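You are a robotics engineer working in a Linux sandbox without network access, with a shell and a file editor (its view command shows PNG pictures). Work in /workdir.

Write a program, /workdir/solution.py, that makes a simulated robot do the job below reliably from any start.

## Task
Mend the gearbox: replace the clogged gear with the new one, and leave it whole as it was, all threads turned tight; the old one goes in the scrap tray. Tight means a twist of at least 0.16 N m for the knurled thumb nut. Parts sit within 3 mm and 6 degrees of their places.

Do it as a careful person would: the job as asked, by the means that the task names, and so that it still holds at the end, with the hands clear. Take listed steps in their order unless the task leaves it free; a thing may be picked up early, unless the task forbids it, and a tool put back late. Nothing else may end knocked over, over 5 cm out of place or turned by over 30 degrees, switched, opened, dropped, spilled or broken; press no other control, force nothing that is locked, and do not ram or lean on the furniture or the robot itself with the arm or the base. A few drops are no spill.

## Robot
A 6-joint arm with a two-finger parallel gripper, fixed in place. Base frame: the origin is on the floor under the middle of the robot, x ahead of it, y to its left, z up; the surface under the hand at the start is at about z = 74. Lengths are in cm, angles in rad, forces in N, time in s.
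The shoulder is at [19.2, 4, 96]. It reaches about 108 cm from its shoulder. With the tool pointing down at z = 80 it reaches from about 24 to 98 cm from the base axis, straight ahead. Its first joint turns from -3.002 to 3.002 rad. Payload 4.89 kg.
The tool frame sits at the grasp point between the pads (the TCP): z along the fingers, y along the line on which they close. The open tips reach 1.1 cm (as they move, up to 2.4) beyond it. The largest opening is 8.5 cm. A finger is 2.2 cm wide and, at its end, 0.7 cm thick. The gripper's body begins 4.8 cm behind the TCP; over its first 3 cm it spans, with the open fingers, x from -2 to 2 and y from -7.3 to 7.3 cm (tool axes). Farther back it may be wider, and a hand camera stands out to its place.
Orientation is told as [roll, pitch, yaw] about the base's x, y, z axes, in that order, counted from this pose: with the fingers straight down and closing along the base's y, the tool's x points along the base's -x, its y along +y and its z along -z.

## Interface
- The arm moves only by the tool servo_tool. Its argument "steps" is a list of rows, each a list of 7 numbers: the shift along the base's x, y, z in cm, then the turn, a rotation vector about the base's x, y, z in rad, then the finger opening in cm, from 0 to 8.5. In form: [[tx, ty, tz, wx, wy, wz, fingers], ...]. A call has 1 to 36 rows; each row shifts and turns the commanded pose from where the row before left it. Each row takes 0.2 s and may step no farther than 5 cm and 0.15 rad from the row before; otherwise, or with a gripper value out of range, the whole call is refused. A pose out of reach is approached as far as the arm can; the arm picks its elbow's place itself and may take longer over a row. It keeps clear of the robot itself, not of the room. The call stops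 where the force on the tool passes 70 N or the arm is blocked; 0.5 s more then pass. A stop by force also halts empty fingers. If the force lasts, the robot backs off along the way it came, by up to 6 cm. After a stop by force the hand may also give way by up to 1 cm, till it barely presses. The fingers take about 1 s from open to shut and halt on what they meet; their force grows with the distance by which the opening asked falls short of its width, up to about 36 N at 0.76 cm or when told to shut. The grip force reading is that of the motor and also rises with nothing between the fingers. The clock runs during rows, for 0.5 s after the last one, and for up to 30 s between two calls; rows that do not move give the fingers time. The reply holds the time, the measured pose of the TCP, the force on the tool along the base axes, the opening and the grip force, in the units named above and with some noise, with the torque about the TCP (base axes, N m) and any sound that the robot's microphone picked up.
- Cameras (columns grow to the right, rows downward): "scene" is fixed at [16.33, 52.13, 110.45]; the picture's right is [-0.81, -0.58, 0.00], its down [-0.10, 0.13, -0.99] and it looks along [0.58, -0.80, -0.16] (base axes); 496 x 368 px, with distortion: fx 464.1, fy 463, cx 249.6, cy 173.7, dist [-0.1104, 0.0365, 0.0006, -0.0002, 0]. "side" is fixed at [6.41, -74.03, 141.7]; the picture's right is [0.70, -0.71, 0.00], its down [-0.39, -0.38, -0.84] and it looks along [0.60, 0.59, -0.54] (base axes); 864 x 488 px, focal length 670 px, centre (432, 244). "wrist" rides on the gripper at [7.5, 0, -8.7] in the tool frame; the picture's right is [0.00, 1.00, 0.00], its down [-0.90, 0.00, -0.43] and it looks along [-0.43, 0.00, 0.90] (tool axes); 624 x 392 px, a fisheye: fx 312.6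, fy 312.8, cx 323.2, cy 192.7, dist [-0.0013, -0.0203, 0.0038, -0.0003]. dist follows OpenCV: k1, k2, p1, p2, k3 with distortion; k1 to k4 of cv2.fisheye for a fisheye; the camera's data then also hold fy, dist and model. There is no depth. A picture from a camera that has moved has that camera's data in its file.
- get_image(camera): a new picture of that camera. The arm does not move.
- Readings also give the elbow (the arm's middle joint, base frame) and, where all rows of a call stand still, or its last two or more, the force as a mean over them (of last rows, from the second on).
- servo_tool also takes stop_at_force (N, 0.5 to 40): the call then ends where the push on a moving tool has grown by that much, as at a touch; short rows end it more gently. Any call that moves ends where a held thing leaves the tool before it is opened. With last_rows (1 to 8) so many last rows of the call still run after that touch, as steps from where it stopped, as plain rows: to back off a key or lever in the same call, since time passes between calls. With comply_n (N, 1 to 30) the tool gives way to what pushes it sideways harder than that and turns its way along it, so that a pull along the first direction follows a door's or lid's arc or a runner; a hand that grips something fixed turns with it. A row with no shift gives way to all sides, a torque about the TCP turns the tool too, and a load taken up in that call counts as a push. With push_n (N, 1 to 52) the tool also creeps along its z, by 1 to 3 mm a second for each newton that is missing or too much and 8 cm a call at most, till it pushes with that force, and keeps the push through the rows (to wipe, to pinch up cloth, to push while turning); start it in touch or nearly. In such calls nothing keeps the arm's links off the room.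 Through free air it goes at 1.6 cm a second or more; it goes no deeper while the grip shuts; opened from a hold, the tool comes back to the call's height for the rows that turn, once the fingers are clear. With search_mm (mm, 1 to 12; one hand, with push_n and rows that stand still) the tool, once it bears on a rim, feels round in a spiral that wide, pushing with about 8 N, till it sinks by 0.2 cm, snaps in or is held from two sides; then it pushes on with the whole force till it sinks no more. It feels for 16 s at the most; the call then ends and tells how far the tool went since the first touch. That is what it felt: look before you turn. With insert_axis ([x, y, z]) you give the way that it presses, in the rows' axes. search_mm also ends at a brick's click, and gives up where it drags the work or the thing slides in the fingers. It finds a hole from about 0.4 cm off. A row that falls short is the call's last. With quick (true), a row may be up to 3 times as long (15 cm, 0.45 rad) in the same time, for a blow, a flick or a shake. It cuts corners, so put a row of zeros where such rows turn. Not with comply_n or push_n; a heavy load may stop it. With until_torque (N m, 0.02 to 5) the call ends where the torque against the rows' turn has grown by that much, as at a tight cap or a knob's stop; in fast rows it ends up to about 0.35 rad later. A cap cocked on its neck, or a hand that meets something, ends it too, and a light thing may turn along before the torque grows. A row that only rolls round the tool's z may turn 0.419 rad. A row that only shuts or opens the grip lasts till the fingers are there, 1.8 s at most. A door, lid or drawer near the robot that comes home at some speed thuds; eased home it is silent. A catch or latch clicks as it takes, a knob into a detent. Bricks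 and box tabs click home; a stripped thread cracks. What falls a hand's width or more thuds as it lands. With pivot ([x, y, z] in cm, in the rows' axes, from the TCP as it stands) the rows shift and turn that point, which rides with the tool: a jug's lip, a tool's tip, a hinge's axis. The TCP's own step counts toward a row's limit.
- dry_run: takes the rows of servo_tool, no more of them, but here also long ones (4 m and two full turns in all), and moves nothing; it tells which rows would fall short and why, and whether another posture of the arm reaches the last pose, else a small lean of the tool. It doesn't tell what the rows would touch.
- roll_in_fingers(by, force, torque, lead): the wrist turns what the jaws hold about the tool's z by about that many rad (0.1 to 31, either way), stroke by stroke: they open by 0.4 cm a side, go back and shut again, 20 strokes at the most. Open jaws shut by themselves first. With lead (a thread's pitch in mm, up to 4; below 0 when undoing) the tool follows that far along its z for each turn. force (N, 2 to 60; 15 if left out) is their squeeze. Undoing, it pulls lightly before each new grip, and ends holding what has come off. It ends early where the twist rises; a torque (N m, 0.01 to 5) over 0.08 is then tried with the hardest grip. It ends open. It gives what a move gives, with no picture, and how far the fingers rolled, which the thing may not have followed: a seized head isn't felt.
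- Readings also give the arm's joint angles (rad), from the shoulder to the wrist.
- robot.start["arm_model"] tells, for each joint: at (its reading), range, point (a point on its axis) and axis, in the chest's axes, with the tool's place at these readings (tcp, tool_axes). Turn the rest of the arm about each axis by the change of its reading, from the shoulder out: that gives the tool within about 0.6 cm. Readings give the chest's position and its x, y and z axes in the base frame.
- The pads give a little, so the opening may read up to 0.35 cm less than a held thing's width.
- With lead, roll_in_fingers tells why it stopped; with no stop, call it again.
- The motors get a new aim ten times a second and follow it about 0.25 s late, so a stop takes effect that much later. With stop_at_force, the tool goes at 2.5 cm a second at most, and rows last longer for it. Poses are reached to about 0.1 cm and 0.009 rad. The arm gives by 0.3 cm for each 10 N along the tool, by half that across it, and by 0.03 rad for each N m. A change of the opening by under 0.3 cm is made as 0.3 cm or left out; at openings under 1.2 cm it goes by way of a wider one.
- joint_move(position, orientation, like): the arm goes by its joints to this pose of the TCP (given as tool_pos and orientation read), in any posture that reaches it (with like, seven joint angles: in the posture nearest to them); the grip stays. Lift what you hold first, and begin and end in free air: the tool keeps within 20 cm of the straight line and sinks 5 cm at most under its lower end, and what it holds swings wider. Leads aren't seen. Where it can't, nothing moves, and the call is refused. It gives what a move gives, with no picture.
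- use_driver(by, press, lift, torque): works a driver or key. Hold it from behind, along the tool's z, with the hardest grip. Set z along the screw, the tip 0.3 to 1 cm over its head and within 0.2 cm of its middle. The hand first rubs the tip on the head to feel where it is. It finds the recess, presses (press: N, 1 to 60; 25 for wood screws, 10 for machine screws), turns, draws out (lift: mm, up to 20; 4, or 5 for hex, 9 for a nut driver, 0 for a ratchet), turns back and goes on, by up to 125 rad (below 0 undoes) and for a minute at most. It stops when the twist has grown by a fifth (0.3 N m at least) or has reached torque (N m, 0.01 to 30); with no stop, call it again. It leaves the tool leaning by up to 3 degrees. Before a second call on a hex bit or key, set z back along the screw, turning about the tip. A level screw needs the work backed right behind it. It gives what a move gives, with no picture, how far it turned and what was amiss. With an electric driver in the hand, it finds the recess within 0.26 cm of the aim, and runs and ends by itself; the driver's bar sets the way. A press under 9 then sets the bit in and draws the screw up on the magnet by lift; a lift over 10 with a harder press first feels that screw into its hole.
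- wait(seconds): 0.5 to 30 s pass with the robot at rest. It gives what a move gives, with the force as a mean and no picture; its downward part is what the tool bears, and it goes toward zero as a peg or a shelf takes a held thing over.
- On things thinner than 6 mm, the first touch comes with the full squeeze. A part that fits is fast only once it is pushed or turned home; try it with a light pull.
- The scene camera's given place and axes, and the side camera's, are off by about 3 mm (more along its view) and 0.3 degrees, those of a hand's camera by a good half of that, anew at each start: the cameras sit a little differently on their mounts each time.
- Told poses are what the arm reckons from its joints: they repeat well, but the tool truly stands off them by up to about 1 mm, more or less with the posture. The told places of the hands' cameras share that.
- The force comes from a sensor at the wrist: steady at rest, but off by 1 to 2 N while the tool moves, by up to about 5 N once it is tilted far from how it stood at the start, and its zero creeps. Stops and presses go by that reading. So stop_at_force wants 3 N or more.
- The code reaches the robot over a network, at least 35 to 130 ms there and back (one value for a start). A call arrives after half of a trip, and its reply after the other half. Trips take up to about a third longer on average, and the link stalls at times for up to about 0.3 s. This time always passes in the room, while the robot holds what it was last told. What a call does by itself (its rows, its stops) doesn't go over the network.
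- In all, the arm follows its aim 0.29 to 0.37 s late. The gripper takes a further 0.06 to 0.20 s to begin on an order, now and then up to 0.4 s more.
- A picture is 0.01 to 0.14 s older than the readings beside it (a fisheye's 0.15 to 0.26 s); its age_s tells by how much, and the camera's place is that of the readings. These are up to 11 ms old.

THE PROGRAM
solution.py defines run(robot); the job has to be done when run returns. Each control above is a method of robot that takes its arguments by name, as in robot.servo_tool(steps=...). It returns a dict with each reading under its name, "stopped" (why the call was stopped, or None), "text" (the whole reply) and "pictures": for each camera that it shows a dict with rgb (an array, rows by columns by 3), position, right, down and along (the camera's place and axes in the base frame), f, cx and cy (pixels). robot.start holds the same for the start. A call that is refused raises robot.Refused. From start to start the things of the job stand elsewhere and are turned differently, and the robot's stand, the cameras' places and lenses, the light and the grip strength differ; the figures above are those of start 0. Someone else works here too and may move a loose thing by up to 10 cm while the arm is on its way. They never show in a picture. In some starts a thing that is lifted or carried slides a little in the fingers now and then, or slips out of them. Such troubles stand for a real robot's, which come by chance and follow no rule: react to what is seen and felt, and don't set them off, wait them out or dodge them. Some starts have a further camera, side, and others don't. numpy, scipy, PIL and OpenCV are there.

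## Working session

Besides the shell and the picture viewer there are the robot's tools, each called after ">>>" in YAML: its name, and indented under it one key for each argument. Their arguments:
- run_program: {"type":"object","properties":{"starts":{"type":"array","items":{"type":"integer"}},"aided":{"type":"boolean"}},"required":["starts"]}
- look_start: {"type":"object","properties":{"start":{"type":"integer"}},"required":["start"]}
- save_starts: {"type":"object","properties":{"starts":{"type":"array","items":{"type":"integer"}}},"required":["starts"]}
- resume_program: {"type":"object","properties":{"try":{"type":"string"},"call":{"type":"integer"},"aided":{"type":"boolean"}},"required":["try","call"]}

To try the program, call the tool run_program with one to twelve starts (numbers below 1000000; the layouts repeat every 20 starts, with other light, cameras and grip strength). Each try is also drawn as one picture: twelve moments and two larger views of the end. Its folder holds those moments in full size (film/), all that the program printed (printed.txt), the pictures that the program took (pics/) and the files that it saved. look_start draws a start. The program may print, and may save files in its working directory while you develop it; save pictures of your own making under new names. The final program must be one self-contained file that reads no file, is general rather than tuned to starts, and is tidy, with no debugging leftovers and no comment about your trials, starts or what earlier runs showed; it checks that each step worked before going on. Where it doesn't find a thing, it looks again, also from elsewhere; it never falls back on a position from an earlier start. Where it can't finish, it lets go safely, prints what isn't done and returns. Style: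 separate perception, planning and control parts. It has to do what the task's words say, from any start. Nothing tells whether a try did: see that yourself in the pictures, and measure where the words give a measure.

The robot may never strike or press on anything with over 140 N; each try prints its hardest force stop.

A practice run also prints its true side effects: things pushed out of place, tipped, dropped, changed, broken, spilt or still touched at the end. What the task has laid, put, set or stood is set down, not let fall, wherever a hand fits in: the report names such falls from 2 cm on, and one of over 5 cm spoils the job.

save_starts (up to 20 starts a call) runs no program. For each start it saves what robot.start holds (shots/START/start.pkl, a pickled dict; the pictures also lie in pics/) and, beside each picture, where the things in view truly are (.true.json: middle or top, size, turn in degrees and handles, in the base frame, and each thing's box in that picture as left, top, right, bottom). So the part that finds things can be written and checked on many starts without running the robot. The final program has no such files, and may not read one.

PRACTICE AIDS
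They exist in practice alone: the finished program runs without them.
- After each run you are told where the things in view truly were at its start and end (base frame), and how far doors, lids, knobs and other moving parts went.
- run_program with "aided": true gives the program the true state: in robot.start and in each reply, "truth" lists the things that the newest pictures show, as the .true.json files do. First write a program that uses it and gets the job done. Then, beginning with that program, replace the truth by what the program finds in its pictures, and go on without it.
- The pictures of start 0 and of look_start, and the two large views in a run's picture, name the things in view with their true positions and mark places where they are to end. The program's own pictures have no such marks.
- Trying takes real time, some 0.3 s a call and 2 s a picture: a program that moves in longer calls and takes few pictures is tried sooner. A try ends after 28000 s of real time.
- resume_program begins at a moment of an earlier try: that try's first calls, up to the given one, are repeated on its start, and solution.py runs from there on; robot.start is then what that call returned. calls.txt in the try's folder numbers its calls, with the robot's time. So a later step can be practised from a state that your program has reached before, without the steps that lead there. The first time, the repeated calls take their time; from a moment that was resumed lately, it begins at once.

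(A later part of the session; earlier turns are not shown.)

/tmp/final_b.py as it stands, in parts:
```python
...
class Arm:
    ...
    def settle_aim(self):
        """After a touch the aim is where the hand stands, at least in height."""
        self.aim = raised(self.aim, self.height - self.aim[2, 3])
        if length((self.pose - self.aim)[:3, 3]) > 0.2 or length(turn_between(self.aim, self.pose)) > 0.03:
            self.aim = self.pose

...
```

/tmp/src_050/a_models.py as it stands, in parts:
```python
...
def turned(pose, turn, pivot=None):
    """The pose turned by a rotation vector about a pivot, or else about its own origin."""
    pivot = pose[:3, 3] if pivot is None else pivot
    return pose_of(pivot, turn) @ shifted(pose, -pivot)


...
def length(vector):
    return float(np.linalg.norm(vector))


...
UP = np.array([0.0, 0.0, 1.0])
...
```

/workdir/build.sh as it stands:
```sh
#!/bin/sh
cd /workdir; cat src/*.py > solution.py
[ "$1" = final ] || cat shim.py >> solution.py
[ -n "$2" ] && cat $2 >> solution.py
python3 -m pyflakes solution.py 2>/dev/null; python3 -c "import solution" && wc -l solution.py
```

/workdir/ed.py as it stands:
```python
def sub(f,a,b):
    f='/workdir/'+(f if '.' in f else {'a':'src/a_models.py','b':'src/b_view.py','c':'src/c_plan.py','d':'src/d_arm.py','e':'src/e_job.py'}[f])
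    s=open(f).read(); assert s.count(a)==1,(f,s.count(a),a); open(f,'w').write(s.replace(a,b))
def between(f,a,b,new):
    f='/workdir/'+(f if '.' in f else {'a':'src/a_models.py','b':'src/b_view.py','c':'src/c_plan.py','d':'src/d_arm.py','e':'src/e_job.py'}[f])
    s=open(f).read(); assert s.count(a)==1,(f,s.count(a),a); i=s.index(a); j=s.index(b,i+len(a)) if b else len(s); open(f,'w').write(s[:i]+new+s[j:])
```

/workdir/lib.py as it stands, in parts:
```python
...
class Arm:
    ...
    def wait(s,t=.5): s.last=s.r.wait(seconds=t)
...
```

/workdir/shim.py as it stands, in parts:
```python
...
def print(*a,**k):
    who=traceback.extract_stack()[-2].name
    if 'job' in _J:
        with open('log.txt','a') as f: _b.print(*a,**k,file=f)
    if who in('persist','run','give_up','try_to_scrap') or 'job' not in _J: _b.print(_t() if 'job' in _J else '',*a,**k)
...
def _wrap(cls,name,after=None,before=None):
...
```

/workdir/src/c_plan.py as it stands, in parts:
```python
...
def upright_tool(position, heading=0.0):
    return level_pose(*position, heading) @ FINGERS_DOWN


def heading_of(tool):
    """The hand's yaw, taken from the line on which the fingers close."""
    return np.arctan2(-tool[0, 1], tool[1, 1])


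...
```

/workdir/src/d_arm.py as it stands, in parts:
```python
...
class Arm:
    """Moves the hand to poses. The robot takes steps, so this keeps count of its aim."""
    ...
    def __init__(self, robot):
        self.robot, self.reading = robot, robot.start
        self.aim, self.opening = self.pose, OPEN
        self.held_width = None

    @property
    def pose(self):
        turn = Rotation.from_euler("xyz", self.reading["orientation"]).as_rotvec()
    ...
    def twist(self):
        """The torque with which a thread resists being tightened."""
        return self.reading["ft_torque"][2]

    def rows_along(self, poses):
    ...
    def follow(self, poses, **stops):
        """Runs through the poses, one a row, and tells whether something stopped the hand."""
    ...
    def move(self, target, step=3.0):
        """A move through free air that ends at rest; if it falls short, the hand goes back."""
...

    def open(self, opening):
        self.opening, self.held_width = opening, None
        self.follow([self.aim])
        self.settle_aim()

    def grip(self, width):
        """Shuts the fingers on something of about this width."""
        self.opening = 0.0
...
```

>>> resume_program:
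  try: "052_start309"
  call: 410
  aided: true

```text
start 309: the program ran to its end; ended at 902 s after 68 calls; force stops 0; side effects: none; picture: runs/053_start309/film.png
truly, at the start (base frame, cm): new gear middle [45.0, -9.5, 74.7], turned 93.0 degrees; filament guide middle [63.0, -15.7, 80.7], turned -90.0 degrees; large reduction gear middle [63.0, -15.0, 82.4], turned -90.0 degrees; gear cover middle [63.0, -15.0, 82.6], turned -90.0 degrees; bracket fan middle [63.0, -15.0, 84.4], turned -90.0 degrees; knurled thumb nut middle [58.8, -15.0, 85.2], turned -90.0 degrees; knurled thumb nut middle [67.2, -15.0, 85.2], turned -90.0 degrees; clogged gear middle [63.0, -15.0, 80.5], turned -90.0 degrees; scrap tray top [69.0, -45.0, 74.4], turned -90.0 degrees
truly, at the end (base frame, cm): new gear middle [63.0, -15.0, 80.5], turned 155.0 degrees; filament guide middle [63.1, -15.8, 80.7], turned -90.0 degrees; large reduction gear middle [63.0, -15.0, 82.4], turned -90.0 degrees; gear cover middle [63.1, -15.0, 82.6], turned -90.0 degrees; bracket fan middle [63.0, -15.0, 84.4], turned -90.0 degrees; knurled thumb nut middle [58.8, -15.0, 85.2], turned -147.0 degrees; knurled thumb nut middle [67.2, -15.0, 85.2], turned -5.0 degrees; clogged gear middle [69.0, -45.0, 75.1], turned -150.0 degrees; scrap tray top [69.0, -45.0, 74.4], turned -90.0 degrees; leaflet middle [95.9, -22.5, 87.3], turned -76.0 degrees; scrap tray middle [69.0, -45.0, 75.5], turned -90.0 degrees
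[ 58.8 -15. ] [(0.08, -143.0), (0.14, -143.0), (0.1, -143.0), (0.14, -144.0), (0.13, -144.0), (0.15, -144.0), (0.16, -145.0), (0.11, -145.0), (0.21, -145.0), (0.14, -146.0), (0.11, -146.0), (0.05, -146.0), (0.15, -146.0), (0.18, -147.0)]
[ 67.2 -15. ] [(0.11, -2.0), (0.12, -2.0), (0.15, -3.0), (0.15, -3.0), (0.15, -3.0), (0.18, -3.0), (0.15, -4.0), (0.15, -4.0), (0.08, -4.0), (0.16, -4.0), (0.12, -4.0), (0.03, -4.0), (0.09, -4.0), (0.13, -5.0)]
```

```bash
cd /workdir && cat > /tmp/probe_tail.py <<'EOF'

def run(robot):
    arm = Arm(robot)
    def nuts():
        return [t for t in robot.get_image(camera="wrist").get("truth", []) if "nut" in t["name"]]
    g = np.array([63.0, -15.0])
    for dx, plan in ((-4.2, [-0.012] * 10 + [-0.1] * 10), (4.2, [-0.1] * 10 + [0.1] * 14)):
        xy = g + (dx, 0)
        arm.opening = 3.45
        arm.move(upright_tool((*xy, 100)))
        arm.move(upright_tool((*xy, 95)))
        arm.move(upright_tool((*xy, 74 + 10.0 + 3.75)), step=0.8)
        print("zero", [robot.wait(seconds=0.5)["ft_torque"][2] for _ in range(6)])
        arm.grip(2.35)
        log = []
        for step in plan:
            arm.follow([turned(arm.aim, step * UP)])
            t0 = arm.twist
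            mine = min(nuts(), key=lambda t: length(np.array(t["centre"][:2]) - xy), default=None)
            log.append((round(np.degrees(heading_of(arm.pose))), round(t0, 2), mine and int(mine["yaw"])))
        print(xy, log)
        arm.open(3.45)
        arm.move(upright_tool((*xy, 95)))
EOF
cat src/a_models.py src/b_view.py src/c_plan.py src/d_arm.py /tmp/probe_tail.py > solution.py; python3 -c "import solution"
```

```text
(no output)
```

>>> resume_program:
  try: "052_start309"
  call: 410
  aided: true

```text
start 309: the program ran to its end; ended at 925 s after 112 calls; force stops 0; side effects: none; picture: runs/054_start309/film.png
truly, at the start (base frame, cm): new gear middle [45.0, -9.5, 74.7], turned 93.0 degrees; filament guide middle [63.0, -15.7, 80.7], turned -90.0 degrees; large reduction gear middle [63.0, -15.0, 82.4], turned -90.0 degrees; gear cover middle [63.0, -15.0, 82.6], turned -90.0 degrees; bracket fan middle [63.0, -15.0, 84.4], turned -90.0 degrees; knurled thumb nut middle [58.8, -15.0, 85.2], turned -90.0 degrees; knurled thumb nut middle [67.2, -15.0, 85.2], turned -90.0 degrees; clogged gear middle [63.0, -15.0, 80.5], turned -90.0 degrees; scrap tray top [69.0, -45.0, 74.4], turned -90.0 degrees
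truly, at the end (base frame, cm): new gear middle [63.0, -15.0, 80.5], turned 155.0 degrees; filament guide middle [63.1, -15.8, 80.7], turned -90.0 degrees; large reduction gear middle [63.0, -15.0, 82.4], turned -90.0 degrees; gear cover middle [63.1, -15.0, 82.6], turned -90.0 degrees; bracket fan middle [63.0, -15.0, 84.4], turned -90.0 degrees; knurled thumb nut middle [58.8, -15.0, 85.2], turned -148.0 degrees; knurled thumb nut middle [67.2, -15.0, 85.2], turned 56.0 degrees; clogged gear middle [69.0, -45.0, 75.1], turned -150.0 degrees; scrap tray top [69.0, -45.0, 74.4], turned -90.0 degrees; leaflet middle [95.9, -22.5, 87.3], turned -76.0 degrees; scrap tray middle [69.0, -45.0, 75.5], turned -90.0 degrees
zero [-0.01, -0.01, -0.01, -0.01, -0.01, 0.0]
[ 58.8 -15. ] [(0, 0.16, -143), (-1, 0.27, -143), (-1, 0.2, -143), (-2, 0.18, -144), (-3, 0.19, -144), (-4, 0.21, -144), (-4, 0.21, -145), (-5, 0.17, -145), (-6, 0.15, -145), (-6, 0.24, -145), (-12, 0.15, -146), (-18, 0.14, -146), (-23, 0.26, -146), (-29, 0.23, -147), (-35, 0.22, -147), (-41, 0.07, -147), (-47, 0.18, -147), (-52, 0.21, -147), (-58, 0.2, -148), (-64, 0.18, -148)]
zero [0.0, 0.0, -0.01, -0.01, 0.0, 0.0]
[ 67.2 -15. ] [(-5, 0.18, -2), (-11, 0.19, -2), (-17, 0.32, -3), (-23, 0.22, -5), (-28, 0.17, -5), (-34, 0.09, -5), (-40, 0.17, -5), (-45, 0.23, -5), (-51, 0.18, -6), (-57, 0.18, -6), (-52, -0.16, -6), (-46, -0.16, -5), (-41, -0.21, -5), (-35, -0.28, -2), (-29, -0.16, 4), (-23, -0.1, 10), (-17, -0.12, 16), (-12, -0.13, 22), (-6, -0.09, 27), (0, -0.03, 33), (6, -0.05, 39), (11, -0.06, 44), (17, -0.05, 50), (23, -0.05, 56)]
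```

>>> run_program:
  starts: [309]
  aided: true

```text
start 309: the program ran to its end; ended at 83 s after 112 calls; force stops 0; side effects: none; picture: runs/055_start309/film.png
truly, at the start (base frame, cm): new gear middle [45.0, -9.5, 74.7], turned 93.0 degrees; filament guide middle [63.0, -15.7, 80.7], turned -90.0 degrees; large reduction gear middle [63.0, -15.0, 82.4], turned -90.0 degrees; gear cover middle [63.0, -15.0, 82.6], turned -90.0 degrees; bracket fan middle [63.0, -15.0, 84.4], turned -90.0 degrees; knurled thumb nut middle [58.8, -15.0, 85.2], turned -90.0 degrees; knurled thumb nut middle [67.2, -15.0, 85.2], turned -90.0 degrees; clogged gear middle [63.0, -15.0, 80.5], turned -90.0 degrees; scrap tray top [69.0, -45.0, 74.4], turned -90.0 degrees
truly, at the end (base frame, cm): new gear middle [45.0, -9.5, 74.7], turned 93.0 degrees; filament guide middle [63.0, -15.7, 80.7], turned -90.0 degrees; large reduction gear middle [63.0, -15.0, 82.4], turned -90.0 degrees; gear cover middle [63.0, -15.0, 82.6], turned -90.0 degrees; bracket fan middle [63.0, -15.0, 84.4], turned -90.0 degrees; knurled thumb nut middle [58.8, -15.0, 85.2], turned -125.0 degrees; knurled thumb nut middle [67.2, -15.0, 85.2], turned -61.0 degrees; clogged gear middle [63.0, -15.0, 80.5], turned -90.0 degrees; scrap tray top [69.0, -45.0, 74.4], turned -90.0 degrees; leaflet middle [95.9, -22.5, 87.3], turned -76.0 degrees; scrap tray middle [69.0, -45.0, 75.5], turned -90.0 degrees
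zero [0.02, 0.02, 0.02, 0.02, 0.02, 0.02]
[ 58.8 -15. ] [(0, 0.1, -90), (-1, 0.11, -91), (-2, 0.11, -92), (-3, 0.14, -93), (-3, 0.12, -93), (-4, 0.11, -94), (-5, 0.09, -95), (-6, 0.1, -95), (-6, 0.15, -96), (-7, 0.15, -97), (-12, 0.16, -102), (-18, 0.2, -108), (-24, 0.18, -109), (-30, 0.22, -111), (-35, 0.24, -115), (-41, 0.32, -119), (-47, 0.35, -122), (-52, 0.28, -125), (-58, 0.22, -125), (-64, 0.12, -125)]
zero [0.02, 0.01, 0.02, 0.02, 0.02, 0.02]
[ 67.2 -15. ] [(-5, 0.07, -95), (-11, 0.16, -101), (-17, 0.18, -107), (-23, 0.17, -109), (-28, 0.18, -110), (-34, 0.21, -114), (-40, 0.27, -118), (-45, 0.29, -122), (-51, 0.36, -125), (-57, 0.26, -125), (-52, -0.15, -125), (-46, -0.15, -125), (-41, -0.29, -124), (-35, -0.18, -118), (-29, -0.17, -113), (-23, -0.07, -107), (-18, -0.12, -101), (-12, -0.09, -95), (-6, -0.03, -90), (0, -0.06, -84), (6, -0.03, -78), (11, -0.02, -73), (17, -0.02, -67), (23, -0.02, -61)]
```

```bash
cd /workdir && ./build.sh final && cmp solution.py /tmp/final_b.py && echo same
```

```text
1964 solution.py
same
```

>>> run_program:
  starts: [316,317,318,319,320,321,322,323,424,429,432,433]

```text
start 316: the program ran to its end; ended at 874 s after 410 calls; force stops 0; side effects: none; picture: runs/056_start316/film.png
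truly, at the start (base frame, cm): new gear middle [50.4, -9.3, 74.7], turned 155.0 degrees; filament guide middle [63.0, -10.7, 80.7], turned -90.0 degrees; large reduction gear middle [63.0, -10.0, 82.4], turned -90.0 degrees; gear cover middle [63.0, -10.0, 82.6], turned -90.0 degrees; bracket fan middle [63.0, -10.0, 84.4], turned -90.0 degrees; knurled thumb nut middle [58.8, -10.0, 85.2], turned -90.0 degrees; knurled thumb nut middle [67.2, -10.0, 85.2], turned -90.0 degrees; scrap tray top [69.0, -40.0, 74.4], turned -90.0 degrees; scrap tray middle [69.0, -40.0, 75.5], turned -90.0 degrees
truly, at the end (base frame, cm): new gear middle [63.0, -10.0, 80.5], turned -144.0 degrees; filament guide middle [63.0, -10.8, 80.7], turned -90.0 degrees; large reduction gear middle [63.0, -10.0, 82.4], turned -69.0 degrees; gear cover middle [63.0, -9.9, 82.6], turned -90.0 degrees; bracket fan middle [63.0, -10.0, 84.4], turned -90.0 degrees; knurled thumb nut middle [58.8, -10.0, 85.2], turned -3.0 degrees; knurled thumb nut middle [67.2, -10.0, 85.2], turned -1.0 degrees; clogged gear middle [69.0, -39.9, 75.1], turned -150.0 degrees; scrap tray top [69.0, -40.0, 74.4], turned -90.0 degrees; scrap tray middle [69.0, -40.0, 75.5], turned -90.0 degrees; leaflet middle [95.8, -18.8, 87.3], turned -96.0 degrees
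take off the large gear: it slipped out of the fingers
The gearbox is mended.

start 317: the program ran to its end; ended at 884 s after 422 calls; force stops 0; side effects: none; picture: runs/056_start317/film.png
truly, at the start (base frame, cm): new gear middle [68.6, -26.6, 74.7], turned 35.0 degrees; filament guide middle [73.0, -15.7, 80.7], turned -90.0 degrees; large reduction gear middle [73.0, -15.0, 82.4], turned -90.0 degrees; gear cover middle [73.0, -15.0, 82.6], turned -90.0 degrees; bracket fan middle [73.0, -15.0, 84.4], turned -90.0 degrees; knurled thumb nut middle [68.8, -15.0, 85.2], turned -90.0 degrees; knurled thumb nut middle [77.2, -15.0, 85.2], turned -90.0 degrees; scrap tray top [79.0, -45.0, 74.4], turned -90.0 degrees
truly, at the end (base frame, cm): new gear middle [73.0, -15.0, 80.5], turned 98.0 degrees; filament guide middle [73.0, -15.7, 80.7], turned -90.0 degrees; large reduction gear middle [73.0, -15.0, 82.4], turned -90.0 degrees; gear cover middle [73.0, -15.0, 82.6], turned -90.0 degrees; bracket fan middle [73.1, -14.9, 84.4], turned -90.0 degrees; knurled thumb nut middle [68.8, -14.9, 85.2], turned -61.0 degrees; knurled thumb nut middle [77.2, -14.9, 85.2], turned -1.0 degrees; clogged gear middle [79.1, -45.0, 75.1], turned -149.0 degrees; scrap tray top [79.0, -45.0, 74.4], turned -90.0 degrees; scrap tray middle [79.0, -45.0, 75.5], turned -90.0 degrees; leaflet middle [105.9, -20.6, 87.3], turned -98.0 degrees
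take off the gear cover: it slipped out of the fingers
fit the second thumb nut: it has shifted in the fingers
The gearbox is mended.

start 318: the program ran to its end; ended at 839 s after 400 calls; force stops 0; side effects: none; picture: runs/056_start318/film.png
truly, at the start (base frame, cm): new gear middle [46.9, -11.5, 74.7], turned 15.0 degrees; filament guide middle [63.0, -10.7, 80.7], turned -90.0 degrees; large reduction gear middle [63.0, -10.0, 82.4], turned -90.0 degrees; gear cover middle [63.0, -10.0, 82.6], turned -90.0 degrees; bracket fan middle [63.0, -10.0, 84.4], turned -90.0 degrees; knurled thumb nut middle [58.8, -10.0, 85.2], turned -90.0 degrees; knurled thumb nut middle [67.2, -10.0, 85.2], turned -90.0 degrees; clogged gear middle [63.0, -10.0, 80.5], turned -90.0 degrees; scrap tray top [69.0, -40.0, 74.4], turned -90.0 degrees; scrap tray middle [69.0, -40.0, 75.5], turned -90.0 degrees
truly, at the end (base frame, cm): new gear middle [63.0, -10.0, 80.5], turned 77.0 degrees; filament guide middle [63.1, -10.7, 80.7], turned -90.0 degrees; large reduction gear middle [63.0, -9.9, 82.4], turned -90.0 degrees; gear cover middle [63.0, -10.0, 82.6], turned -90.0 degrees; bracket fan middle [63.0, -9.9, 84.4], turned -90.0 degrees; knurled thumb nut middle [58.8, -9.9, 85.2], turned -6.0 degrees; knurled thumb nut middle [67.2, -9.9, 85.2], turned 0.0 degrees; clogged gear middle [69.0, -39.9, 75.1], turned -150.0 degrees; scrap tray top [69.0, -40.0, 74.4], turned -90.0 degrees; scrap tray middle [69.0, -40.0, 75.5], turned -90.0 degrees; leaflet middle [91.5, -14.0, 87.3], turned -89.0 degrees
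The gearbox is mended.

start 319: the program ran to its end; ended at 1020 s after 476 calls; force stops 0; side effects: none; picture: runs/056_start319/film.png
truly, at the start (base frame, cm): new gear middle [52.2, -17.1, 74.7], turned -123.0 degrees; filament guide middle [63.0, -10.7, 80.7], turned -90.0 degrees; large reduction gear middle [63.0, -10.0, 82.4], turned -90.0 degrees; gear cover middle [63.0, -10.0, 82.6], turned -90.0 degrees; bracket fan middle [63.0, -10.0, 84.4], turned -90.0 degrees; knurled thumb nut middle [58.8, -10.0, 85.2], turned -90.0 degrees; knurled thumb nut middle [67.2, -10.0, 85.2], turned -90.0 degrees; scrap tray top [69.0, -40.0, 74.4], turned -90.0 degrees
truly, at the end (base frame, cm): new gear middle [63.0, -10.0, 80.5], turned -61.0 degrees; filament guide middle [63.0, -10.8, 80.7], turned -90.0 degrees; large reduction gear middle [63.0, -10.0, 82.4], turned -89.0 degrees; gear cover middle [63.0, -10.0, 82.6], turned -90.0 degrees; bracket fan middle [63.0, -10.0, 84.4], turned -90.0 degrees; knurled thumb nut middle [58.8, -10.0, 85.2], turned 3.0 degrees; knurled thumb nut middle [67.2, -10.0, 85.2], turned 8.0 degrees; clogged gear middle [69.0, -39.9, 75.1], turned -150.0 degrees; scrap tray top [69.0, -40.0, 74.4], turned -90.0 degrees; scrap tray middle [69.0, -40.0, 75.5], turned -90.0 degrees
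take off the gear cover: it slipped out of the fingers
fit the filament guide: it slipped out of the fingers
The gearbox is mended.

start 320: the program ran to its end; ended at 833 s after 401 calls; force stops 0; side effects: none; picture: runs/056_start320/film.png
truly, at the start (base frame, cm): new gear middle [63.8, -30.5, 74.7], turned 106.0 degrees; filament guide middle [63.0, -15.7, 80.7], turned -90.0 degrees; large reduction gear middle [63.0, -15.0, 82.4], turned -90.0 degrees; gear cover middle [63.0, -15.0, 82.6], turned -90.0 degrees; bracket fan middle [63.0, -15.0, 84.4], turned -90.0 degrees; knurled thumb nut middle [58.8, -15.0, 85.2], turned -90.0 degrees; knurled thumb nut middle [67.2, -15.0, 85.2], turned -90.0 degrees; clogged gear middle [63.0, -15.0, 80.5], turned -90.0 degrees; scrap tray top [69.0, -45.0, 74.4], turned -90.0 degrees
truly, at the end (base frame, cm): new gear middle [63.0, -15.0, 80.5], turned 168.0 degrees; filament guide middle [63.0, -15.7, 80.7], turned -90.0 degrees; large reduction gear middle [63.0, -15.0, 82.4], turned -90.0 degrees; gear cover middle [63.1, -15.0, 82.6], turned -90.0 degrees; bracket fan middle [63.0, -15.0, 84.4], turned -90.0 degrees; knurled thumb nut middle [58.8, -15.0, 85.2], turned -5.0 degrees; knurled thumb nut middle [67.2, -15.0, 85.2], turned -18.0 degrees; clogged gear middle [69.1, -45.0, 75.1], turned -150.0 degrees; scrap tray top [69.0, -45.0, 74.4], turned -90.0 degrees; scrap tray middle [69.0, -45.0, 75.5], turned -90.0 degrees
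The gearbox is mended.

start 321: the program ran to its end; ended at 819 s after 397 calls; force stops 0; side effects: none; picture: runs/056_start321/film.png
truly, at the start (base frame, cm): new gear middle [66.8, -17.1, 74.7], turned -135.0 degrees; filament guide middle [58.0, -10.7, 80.7], turned -90.0 degrees; large reduction gear middle [58.0, -10.0, 82.4], turned -90.0 degrees; gear cover middle [58.0, -10.0, 82.6], turned -90.0 degrees; bracket fan middle [58.0, -10.0, 84.4], turned -90.0 degrees; knurled thumb nut middle [53.8, -10.0, 85.2], turned -90.0 degrees; knurled thumb nut middle [62.2, -10.0, 85.2], turned -90.0 degrees; scrap tray top [64.0, -40.0, 74.4], turned -90.0 degrees; scrap tray middle [64.0, -40.0, 75.5], turned -90.0 degrees
truly, at the end (base frame, cm): new gear middle [58.0, -10.0, 80.5], turned -64.0 degrees; filament guide middle [58.1, -10.7, 80.7], turned -90.0 degrees; large reduction gear middle [58.0, -10.0, 82.4], turned -90.0 degrees; gear cover middle [58.0, -10.0, 82.6], turned -90.0 degrees; bracket fan middle [58.1, -10.0, 84.4], turned -90.0 degrees; knurled thumb nut middle [53.8, -9.9, 85.2], turned -4.0 degrees; knurled thumb nut middle [62.2, -9.9, 85.2], turned -15.0 degrees; clogged gear middle [64.0, -40.0, 75.1], turned -149.0 degrees; scrap tray top [64.0, -40.0, 74.4], turned -90.0 degrees; scrap tray middle [64.0, -40.0, 75.5], turned -90.0 degrees; leaflet middle [81.6, -6.4, 87.3], turned -86.0 degrees
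The gearbox is mended.

start 322: the program ran to its end; ended at 807 s after 398 calls; force stops 0; side effects: none; picture: runs/056_start322/film.png
truly, at the start (base frame, cm): new gear middle [79.8, -3.4, 74.7], turned 88.0 degrees; filament guide middle [63.0, -10.7, 80.7], turned -90.0 degrees; large reduction gear middle [63.0, -10.0, 82.4], turned -90.0 degrees; gear cover middle [63.0, -10.0, 82.6], turned -90.0 degrees; bracket fan middle [63.0, -10.0, 84.4], turned -90.0 degrees; knurled thumb nut middle [58.8, -10.0, 85.2], turned -90.0 degrees; knurled thumb nut middle [67.2, -10.0, 85.2], turned -90.0 degrees; clogged gear middle [63.0, -10.0, 80.5], turned -90.0 degrees; scrap tray top [69.0, -40.0, 74.4], turned -90.0 degrees; scrap tray middle [69.0, -40.0, 75.5], turned -90.0 degrees
truly, at the end (base frame, cm): new gear middle [63.0, -9.9, 80.5], turned 150.0 degrees; filament guide middle [63.0, -10.7, 80.7], turned -90.0 degrees; large reduction gear middle [63.0, -9.9, 82.4], turned -90.0 degrees; gear cover middle [63.0, -10.0, 82.6], turned -90.0 degrees; bracket fan middle [63.0, -9.9, 84.4], turned -90.0 degrees; knurled thumb nut middle [58.8, -9.9, 85.2], turned -1.0 degrees; knurled thumb nut middle [67.2, -9.9, 85.2], turned -2.0 degrees; clogged gear middle [69.0, -39.9, 75.1], turned -150.0 degrees; scrap tray top [69.0, -40.0, 74.4], turned -90.0 degrees; scrap tray middle [69.0, -40.0, 75.5], turned -90.0 degrees; leaflet middle [93.9, -16.4, 87.3], turned -94.0 degrees
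The gearbox is mended.

start 323: the program ran to its end; ended at 820 s after 409 calls; force stops 0; side effects: none; picture: runs/056_start323/film.png
truly, at the start (base frame, cm): new gear middle [62.0, -40.8, 74.7], turned -75.0 degrees; filament guide middle [53.0, -20.7, 80.7], turned -90.0 degrees; large reduction gear middle [53.0, -20.0, 82.4], turned -90.0 degrees; gear cover middle [53.0, -20.0, 82.6], turned -90.0 degrees; bracket fan middle [53.0, -20.0, 84.4], turned -90.0 degrees; knurled thumb nut middle [48.8, -20.0, 85.2], turned -90.0 degrees; knurled thumb nut middle [57.2, -20.0, 85.2], turned -90.0 degrees; scrap tray top [59.0, -50.0, 74.4], turned -90.0 degrees; scrap tray middle [59.0, -50.0, 75.5], turned -90.0 degrees; leaflet middle [79.1, -11.9, 87.3], turned -98.0 degrees
truly, at the end (base frame, cm): new gear middle [53.0, -19.9, 80.5], turned 66.0 degrees; filament guide middle [53.0, -20.7, 80.7], turned -90.0 degrees; large reduction gear middle [53.0, -20.0, 82.4], turned -90.0 degrees; gear cover middle [53.1, -19.9, 82.6], turned -90.0 degrees; bracket fan middle [53.0, -20.0, 84.4], turned -90.0 degrees; knurled thumb nut middle [48.8, -19.9, 85.2], turned -2.0 degrees; knurled thumb nut middle [57.2, -19.9, 85.2], turned 1.0 degrees; clogged gear middle [59.0, -49.9, 75.1], turned -150.0 degrees; scrap tray top [59.0, -50.0, 74.4], turned -90.0 degrees; scrap tray middle [59.0, -50.0, 75.5], turned -90.0 degrees
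The gearbox is mended.

start 424: the program ran to its end; ended at 825 s after 395 calls; force stops 0; side effects: none; picture: runs/056_start424/film.png
truly, at the start (base frame, cm): new gear middle [65.8, -13.9, 74.7], turned 37.0 degrees; filament guide middle [68.0, -25.7, 80.7], turned -90.0 degrees; large reduction gear middle [68.0, -25.0, 82.4], turned -90.0 degrees; gear cover middle [68.0, -25.0, 82.6], turned -90.0 degrees; bracket fan middle [68.0, -25.0, 84.4], turned -90.0 degrees; knurled thumb nut middle [63.8, -25.0, 85.2], turned -90.0 degrees; knurled thumb nut middle [72.2, -25.0, 85.2], turned -90.0 degrees; scrap tray top [74.0, -55.0, 74.4], turned -90.0 degrees
truly, at the end (base frame, cm): new gear middle [68.0, -24.9, 80.5], turned 156.0 degrees; filament guide middle [68.0, -25.6, 80.7], turned -90.0 degrees; large reduction gear middle [68.0, -24.9, 82.4], turned -91.0 degrees; gear cover middle [68.0, -24.9, 82.6], turned -90.0 degrees; bracket fan middle [68.0, -25.0, 84.4], turned -90.0 degrees; knurled thumb nut middle [63.8, -25.0, 85.2], turned -66.0 degrees; knurled thumb nut middle [72.2, -25.0, 85.2], turned 0.0 degrees; clogged gear middle [74.0, -54.9, 75.1], turned -150.0 degrees; scrap tray top [74.0, -55.0, 74.4], turned -90.0 degrees; scrap tray middle [74.0, -55.0, 75.5], turned -90.0 degrees
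The gearbox is mended.

start 429: the program ran to its end; ended at 854 s after 416 calls; force stops 0; side effects: none; picture: runs/056_start429/film.png
truly, at the start (base frame, cm): new gear middle [45.0, -9.5, 74.7], turned 93.0 degrees; filament guide middle [63.0, -15.7, 80.7], turned -90.0 degrees; large reduction gear middle [63.0, -15.0, 82.4], turned -90.0 degrees; gear cover middle [63.0, -15.0, 82.6], turned -90.0 degrees; bracket fan middle [63.0, -15.0, 84.4], turned -90.0 degrees; knurled thumb nut middle [58.8, -15.0, 85.2], turned -90.0 degrees; knurled thumb nut middle [67.2, -15.0, 85.2], turned -90.0 degrees; scrap tray top [69.0, -45.0, 74.4], turned -90.0 degrees; scrap tray middle [69.0, -45.0, 75.5], turned -90.0 degrees
truly, at the end (base frame, cm): new gear middle [63.0, -15.0, 80.5], turned 102.0 degrees; filament guide middle [63.0, -15.7, 80.7], turned -90.0 degrees; large reduction gear middle [63.0, -15.0, 82.4], turned -90.0 degrees; gear cover middle [63.0, -15.0, 82.6], turned -90.0 degrees; bracket fan middle [63.0, -15.0, 84.4], turned -90.0 degrees; knurled thumb nut middle [58.8, -15.0, 85.2], turned 1.0 degrees; knurled thumb nut middle [67.2, -14.9, 85.2], turned 6.0 degrees; clogged gear middle [69.0, -45.0, 75.1], turned -150.0 degrees; scrap tray top [69.0, -45.0, 74.4], turned -90.0 degrees; scrap tray middle [69.0, -45.0, 75.5], turned -90.0 degrees; leaflet middle [95.9, -22.5, 87.3], turned -76.0 degrees
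fit the new gear: the fingers shut to 0.0 cm instead of 1.78 cm
The gearbox is mended.

start 432: the program ran to its end; ended at 901 s after 432 calls; force stops 0; side effects: none; picture: runs/056_start432/film.png
truly, at the start (base frame, cm): new gear middle [74.3, -33.7, 74.7], turned -27.0 degrees; filament guide middle [68.0, -25.7, 80.7], turned -90.0 degrees; large reduction gear middle [68.0, -25.0, 82.4], turned -90.0 degrees; gear cover middle [68.0, -25.0, 82.6], turned -90.0 degrees; bracket fan middle [68.0, -25.0, 84.4], turned -90.0 degrees; knurled thumb nut middle [63.8, -25.0, 85.2], turned -90.0 degrees; knurled thumb nut middle [72.2, -25.0, 85.2], turned -90.0 degrees; scrap tray top [74.0, -55.0, 74.4], turned -90.0 degrees
truly, at the end (base frame, cm): new gear middle [68.0, -24.9, 80.5], turned 68.0 degrees; filament guide middle [68.0, -25.7, 80.7], turned -90.0 degrees; large reduction gear middle [68.0, -25.0, 82.4], turned -80.0 degrees; gear cover middle [68.0, -25.0, 82.6], turned -90.0 degrees; bracket fan middle [68.1, -25.0, 84.4], turned -90.0 degrees; knurled thumb nut middle [63.8, -24.9, 85.2], turned -4.0 degrees; knurled thumb nut middle [72.2, -24.9, 85.2], turned 0.0 degrees; clogged gear middle [74.1, -55.0, 75.1], turned -150.0 degrees; scrap tray top [74.0, -55.0, 74.4], turned -90.0 degrees; scrap tray middle [74.0, -55.0, 75.5], turned -90.0 degrees
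take off the gear cover: it slipped out of the fingers
fit the large gear: it slipped out of the fingers
The gearbox is mended.

start 433: the program ran to its end; ended at 850 s after 418 calls; force stops 0; side effects: none; picture: runs/056_start433/film.png
truly, at the start (base frame, cm): new gear middle [75.2, -14.2, 74.7], turned -58.0 degrees; filament guide middle [68.0, -5.7, 80.7], turned -90.0 degrees; large reduction gear middle [68.0, -5.0, 82.4], turned -90.0 degrees; gear cover middle [68.0, -5.0, 82.6], turned -90.0 degrees; bracket fan middle [68.0, -5.0, 84.4], turned -90.0 degrees; knurled thumb nut middle [63.8, -5.0, 85.2], turned -90.0 degrees; knurled thumb nut middle [72.2, -5.0, 85.2], turned -90.0 degrees; scrap tray top [74.0, -35.0, 74.4], turned -90.0 degrees; scrap tray middle [74.0, -35.0, 75.5], turned -90.0 degrees
truly, at the end (base frame, cm): new gear middle [68.0, -5.0, 80.5], turned 14.0 degrees; filament guide middle [68.0, -5.8, 80.7], turned -90.0 degrees; large reduction gear middle [68.0, -5.0, 82.4], turned -90.0 degrees; gear cover middle [68.1, -5.0, 82.6], turned -90.0 degrees; bracket fan middle [68.0, -5.0, 84.4], turned -90.0 degrees; knurled thumb nut middle [63.8, -5.0, 85.2], turned 14.0 degrees; knurled thumb nut middle [72.2, -5.0, 85.2], turned -7.0 degrees; clogged gear middle [74.0, -34.9, 75.1], turned -150.0 degrees; scrap tray top [74.0, -35.0, 74.4], turned -90.0 degrees; scrap tray middle [74.0, -35.0, 75.5], turned -90.0 degrees
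fit the gear cover: it has shifted in the fingers
The gearbox is mended.
```

View /workdir/runs/056_start429/film.png

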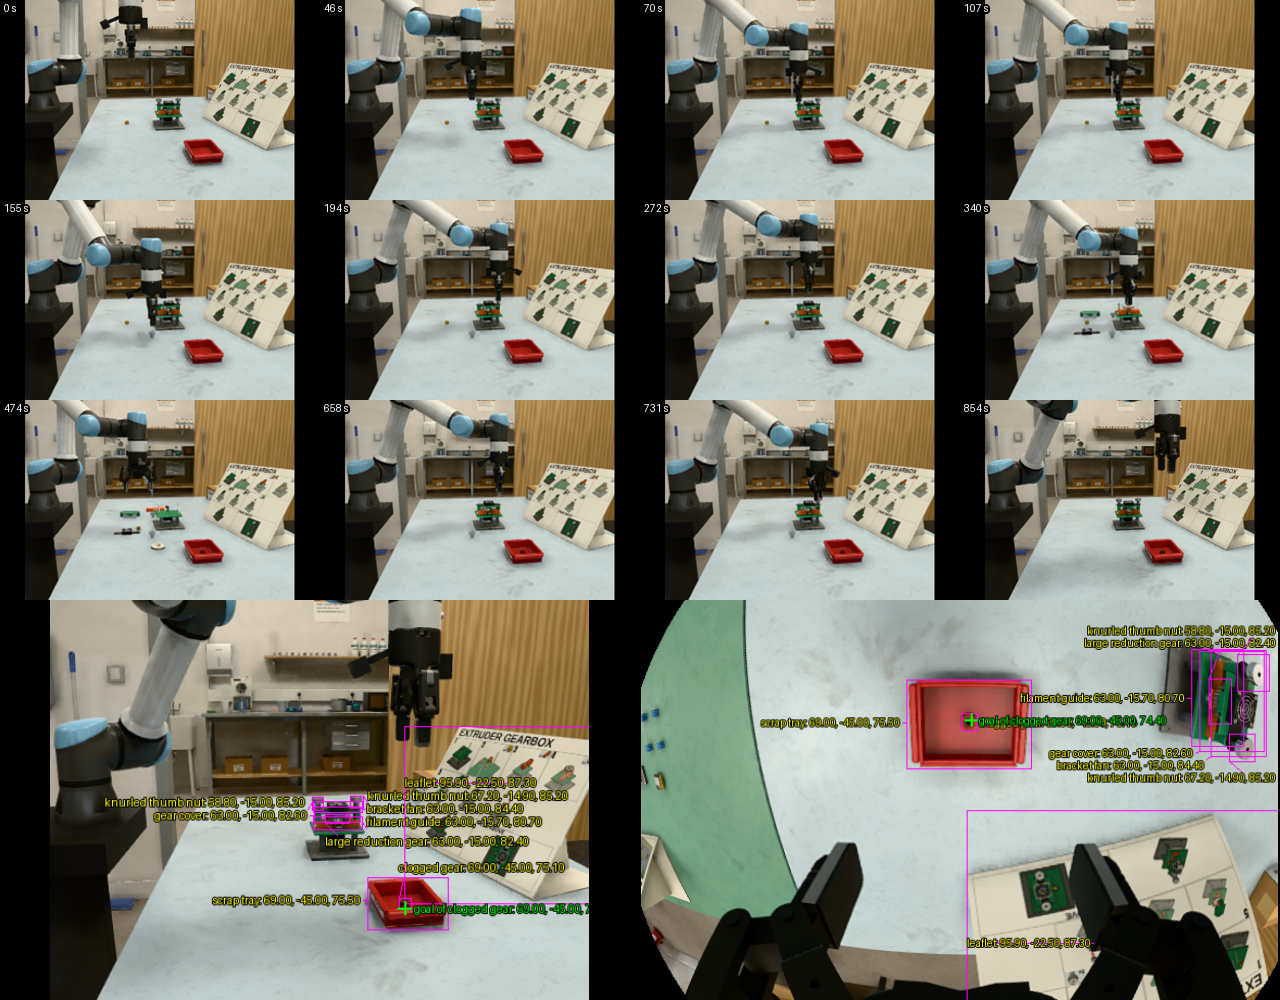

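```bash
cd /workdir && tail -1 runs/056_start433/calls.txt; ls runs/056_start429/pics | grep -c wrist.png; grep get_image runs/056_start429/calls.txt | tr '\n' ';' | cut -c1-1200; ls runs/056_start429/pics | head -8
sed -e 's/g = np.array(\[63.0, -15.0\])/g = np.array([68.0, -5.0])/' -e 's/((-4.2, \[-0.012\] \* 10 + \[-0.1\] \* 10), (4.2, \[-0.1\] \* 10 + \[0.1\] \* 14))/((-4.2, [-0.1] * 10), (4.2, [0.1] * 10))/' /tmp/probe_tail.py > /tmp/probe_tail2.py; grep -n "for dx\|g = " /tmp/probe_tail2.py; cat src/a_models.py src/b_view.py src/c_plan.py src/d_arm.py /tmp/probe_tail2.py > solution.py; python3 -c "import solution"
```

```text
418 850.3 s servo_tool
48
1 0.1 s get_image;3 8.5 s get_image;5 13.2 s get_image;7 21.4 s get_image;9 26.9 s get_image;68 155.1 s get_image;123 267.4 s get_image;130 279.9 s get_image;139 295.1 s get_image;146 308.5 s get_image;155 325.5 s get_image;165 342.1 s get_image;174 357.7 s get_image;181 372.2 s get_image;192 394.4 s get_image;199 408.9 s get_image;203 417.0 s get_image;209 427.4 s get_image;211 429.8 s get_image;215 439.1 s get_image;221 448.4 s get_image;223 451.0 s get_image;226 455.5 s get_image;230 464.3 s get_image;234 476.1 s get_image;244 497.6 s get_image;249 509.5 s get_image;252 515.1 s get_image;262 533.8 s get_image;268 549.5 s get_image;271 555.8 s get_image;279 570.3 s get_image;284 579.5 s get_image;287 585.2 s get_image;295 599.6 s get_image;300 611.0 s get_image;303 616.7 s get_image;311 632.2 s get_image;316 641.0 s get_image;319 646.1 s get_image;327 659.9 s get_image;363 742.8 s get_image;366 747.9 s get_image;374 761.3 s get_image;411 844.6 s get_image;413 848.7 s get_image;415 851.1 s get_image;
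000_scene.json
000_scene.png
000_side.json
000_side.png
000_wrist.json
000_wrist.png
001_wrist.json
001_wrist.png
6:    g = np.array([68.0, -5.0])
7:    for dx, plan in ((-4.2, [-0.1] * 10), (4.2, [0.1] * 10)):
9:        arm.opening = 3.45
15:        log = []
```

>>> resume_program:
  try: "056_start433"
  call: 418
  aided: true

```text
start 433: the program ran to its end; ended at 911 s after 64 calls; force stops 0; side effects: none; picture: runs/057_start433/film.png
truly, at the start (base frame, cm): new gear middle [75.2, -14.2, 74.7], turned -58.0 degrees; filament guide middle [68.0, -5.7, 80.7], turned -90.0 degrees; large reduction gear middle [68.0, -5.0, 82.4], turned -90.0 degrees; gear cover middle [68.0, -5.0, 82.6], turned -90.0 degrees; bracket fan middle [68.0, -5.0, 84.4], turned -90.0 degrees; knurled thumb nut middle [63.8, -5.0, 85.2], turned -90.0 degrees; knurled thumb nut middle [72.2, -5.0, 85.2], turned -90.0 degrees; scrap tray top [74.0, -35.0, 74.4], turned -90.0 degrees; scrap tray middle [74.0, -35.0, 75.5], turned -90.0 degrees
truly, at the end (base frame, cm): new gear middle [68.0, -5.0, 80.5], turned 14.0 degrees; filament guide middle [68.0, -5.8, 80.7], turned -90.0 degrees; large reduction gear middle [68.0, -5.0, 82.4], turned -90.0 degrees; gear cover middle [68.1, -5.0, 82.6], turned -90.0 degrees; bracket fan middle [68.0, -5.0, 84.4], turned -90.0 degrees; knurled thumb nut middle [63.8, -5.0, 85.2], turned 0.0 degrees; knurled thumb nut middle [72.2, -5.0, 85.2], turned 48.0 degrees; clogged gear middle [74.0, -34.9, 75.1], turned -150.0 degrees; scrap tray top [74.0, -35.0, 74.4], turned -90.0 degrees; leaflet middle [96.7, 0.2, 87.3], turned -83.0 degrees; scrap tray middle [74.0, -35.0, 75.5], turned -90.0 degrees
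zero [0.04, 0.04, 0.04, 0.04, 0.04, 0.04]
[63.8 -5. ] [(-5, 0.33, 8), (-11, 0.33, 4), (-17, 0.32, 2), (-22, 0.25, 2), (-28, 0.18, 2), (-34, 0.22, 2), (-39, 0.25, 1), (-45, 0.22, 1), (-51, 0.2, 1), (-57, 0.32, 1)]
zero [0.05, 0.05, 0.05, 0.05, 0.04, 0.06]
[72.2 -5. ] [(5, -0.15, -3), (11, -0.12, 2), (17, -0.07, 8), (23, -0.07, 14), (28, -0.03, 19), (34, -0.04, 25), (40, -0.04, 31), (46, -0.01, 37), (51, 0.01, 42), (57, 0.0, 48)]
```

```bash
cd /workdir && cat > /tmp/e2.py <<'EOF'
from ed import *
sub('d','''        self.held_width = None

    @property
    def pose(self):''','''        self.held_width, self.idle_twist = None, 0.0

    @property
    def pose(self):''')
sub('d','''        return self.reading["ft_torque"][2]
''','''        return self.reading["ft_torque"][2] - self.idle_twist
''')
sub('d','''    def open(self, opening):
        self.opening, self.held_width = opening, None
        self.follow([self.aim])
        self.settle_aim()
''','''    def open(self, opening):
        """Opens the fingers, and takes the torque that is left as the sensor's creeping zero."""
        self.opening, self.held_width = opening, None
        self.follow([self.aim])
        self.settle_aim()
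        self.idle_twist = self.reading["ft_torque"][2]
''')
EOF
python3 /tmp/e2.py && cat > /tmp/extra2.py <<'EOF'
_wrap(Job,'draw_tight',after=lambda s,r:print(' => drawn',r,'zero',s.arm.idle_twist))
_wrap(Job,'regrip',after=lambda s,r,*a:print(' z',s.arm.idle_twist,end=''))
EOF
./build.sh dev /tmp/extra2.py
```

```text
2058 solution.py
```

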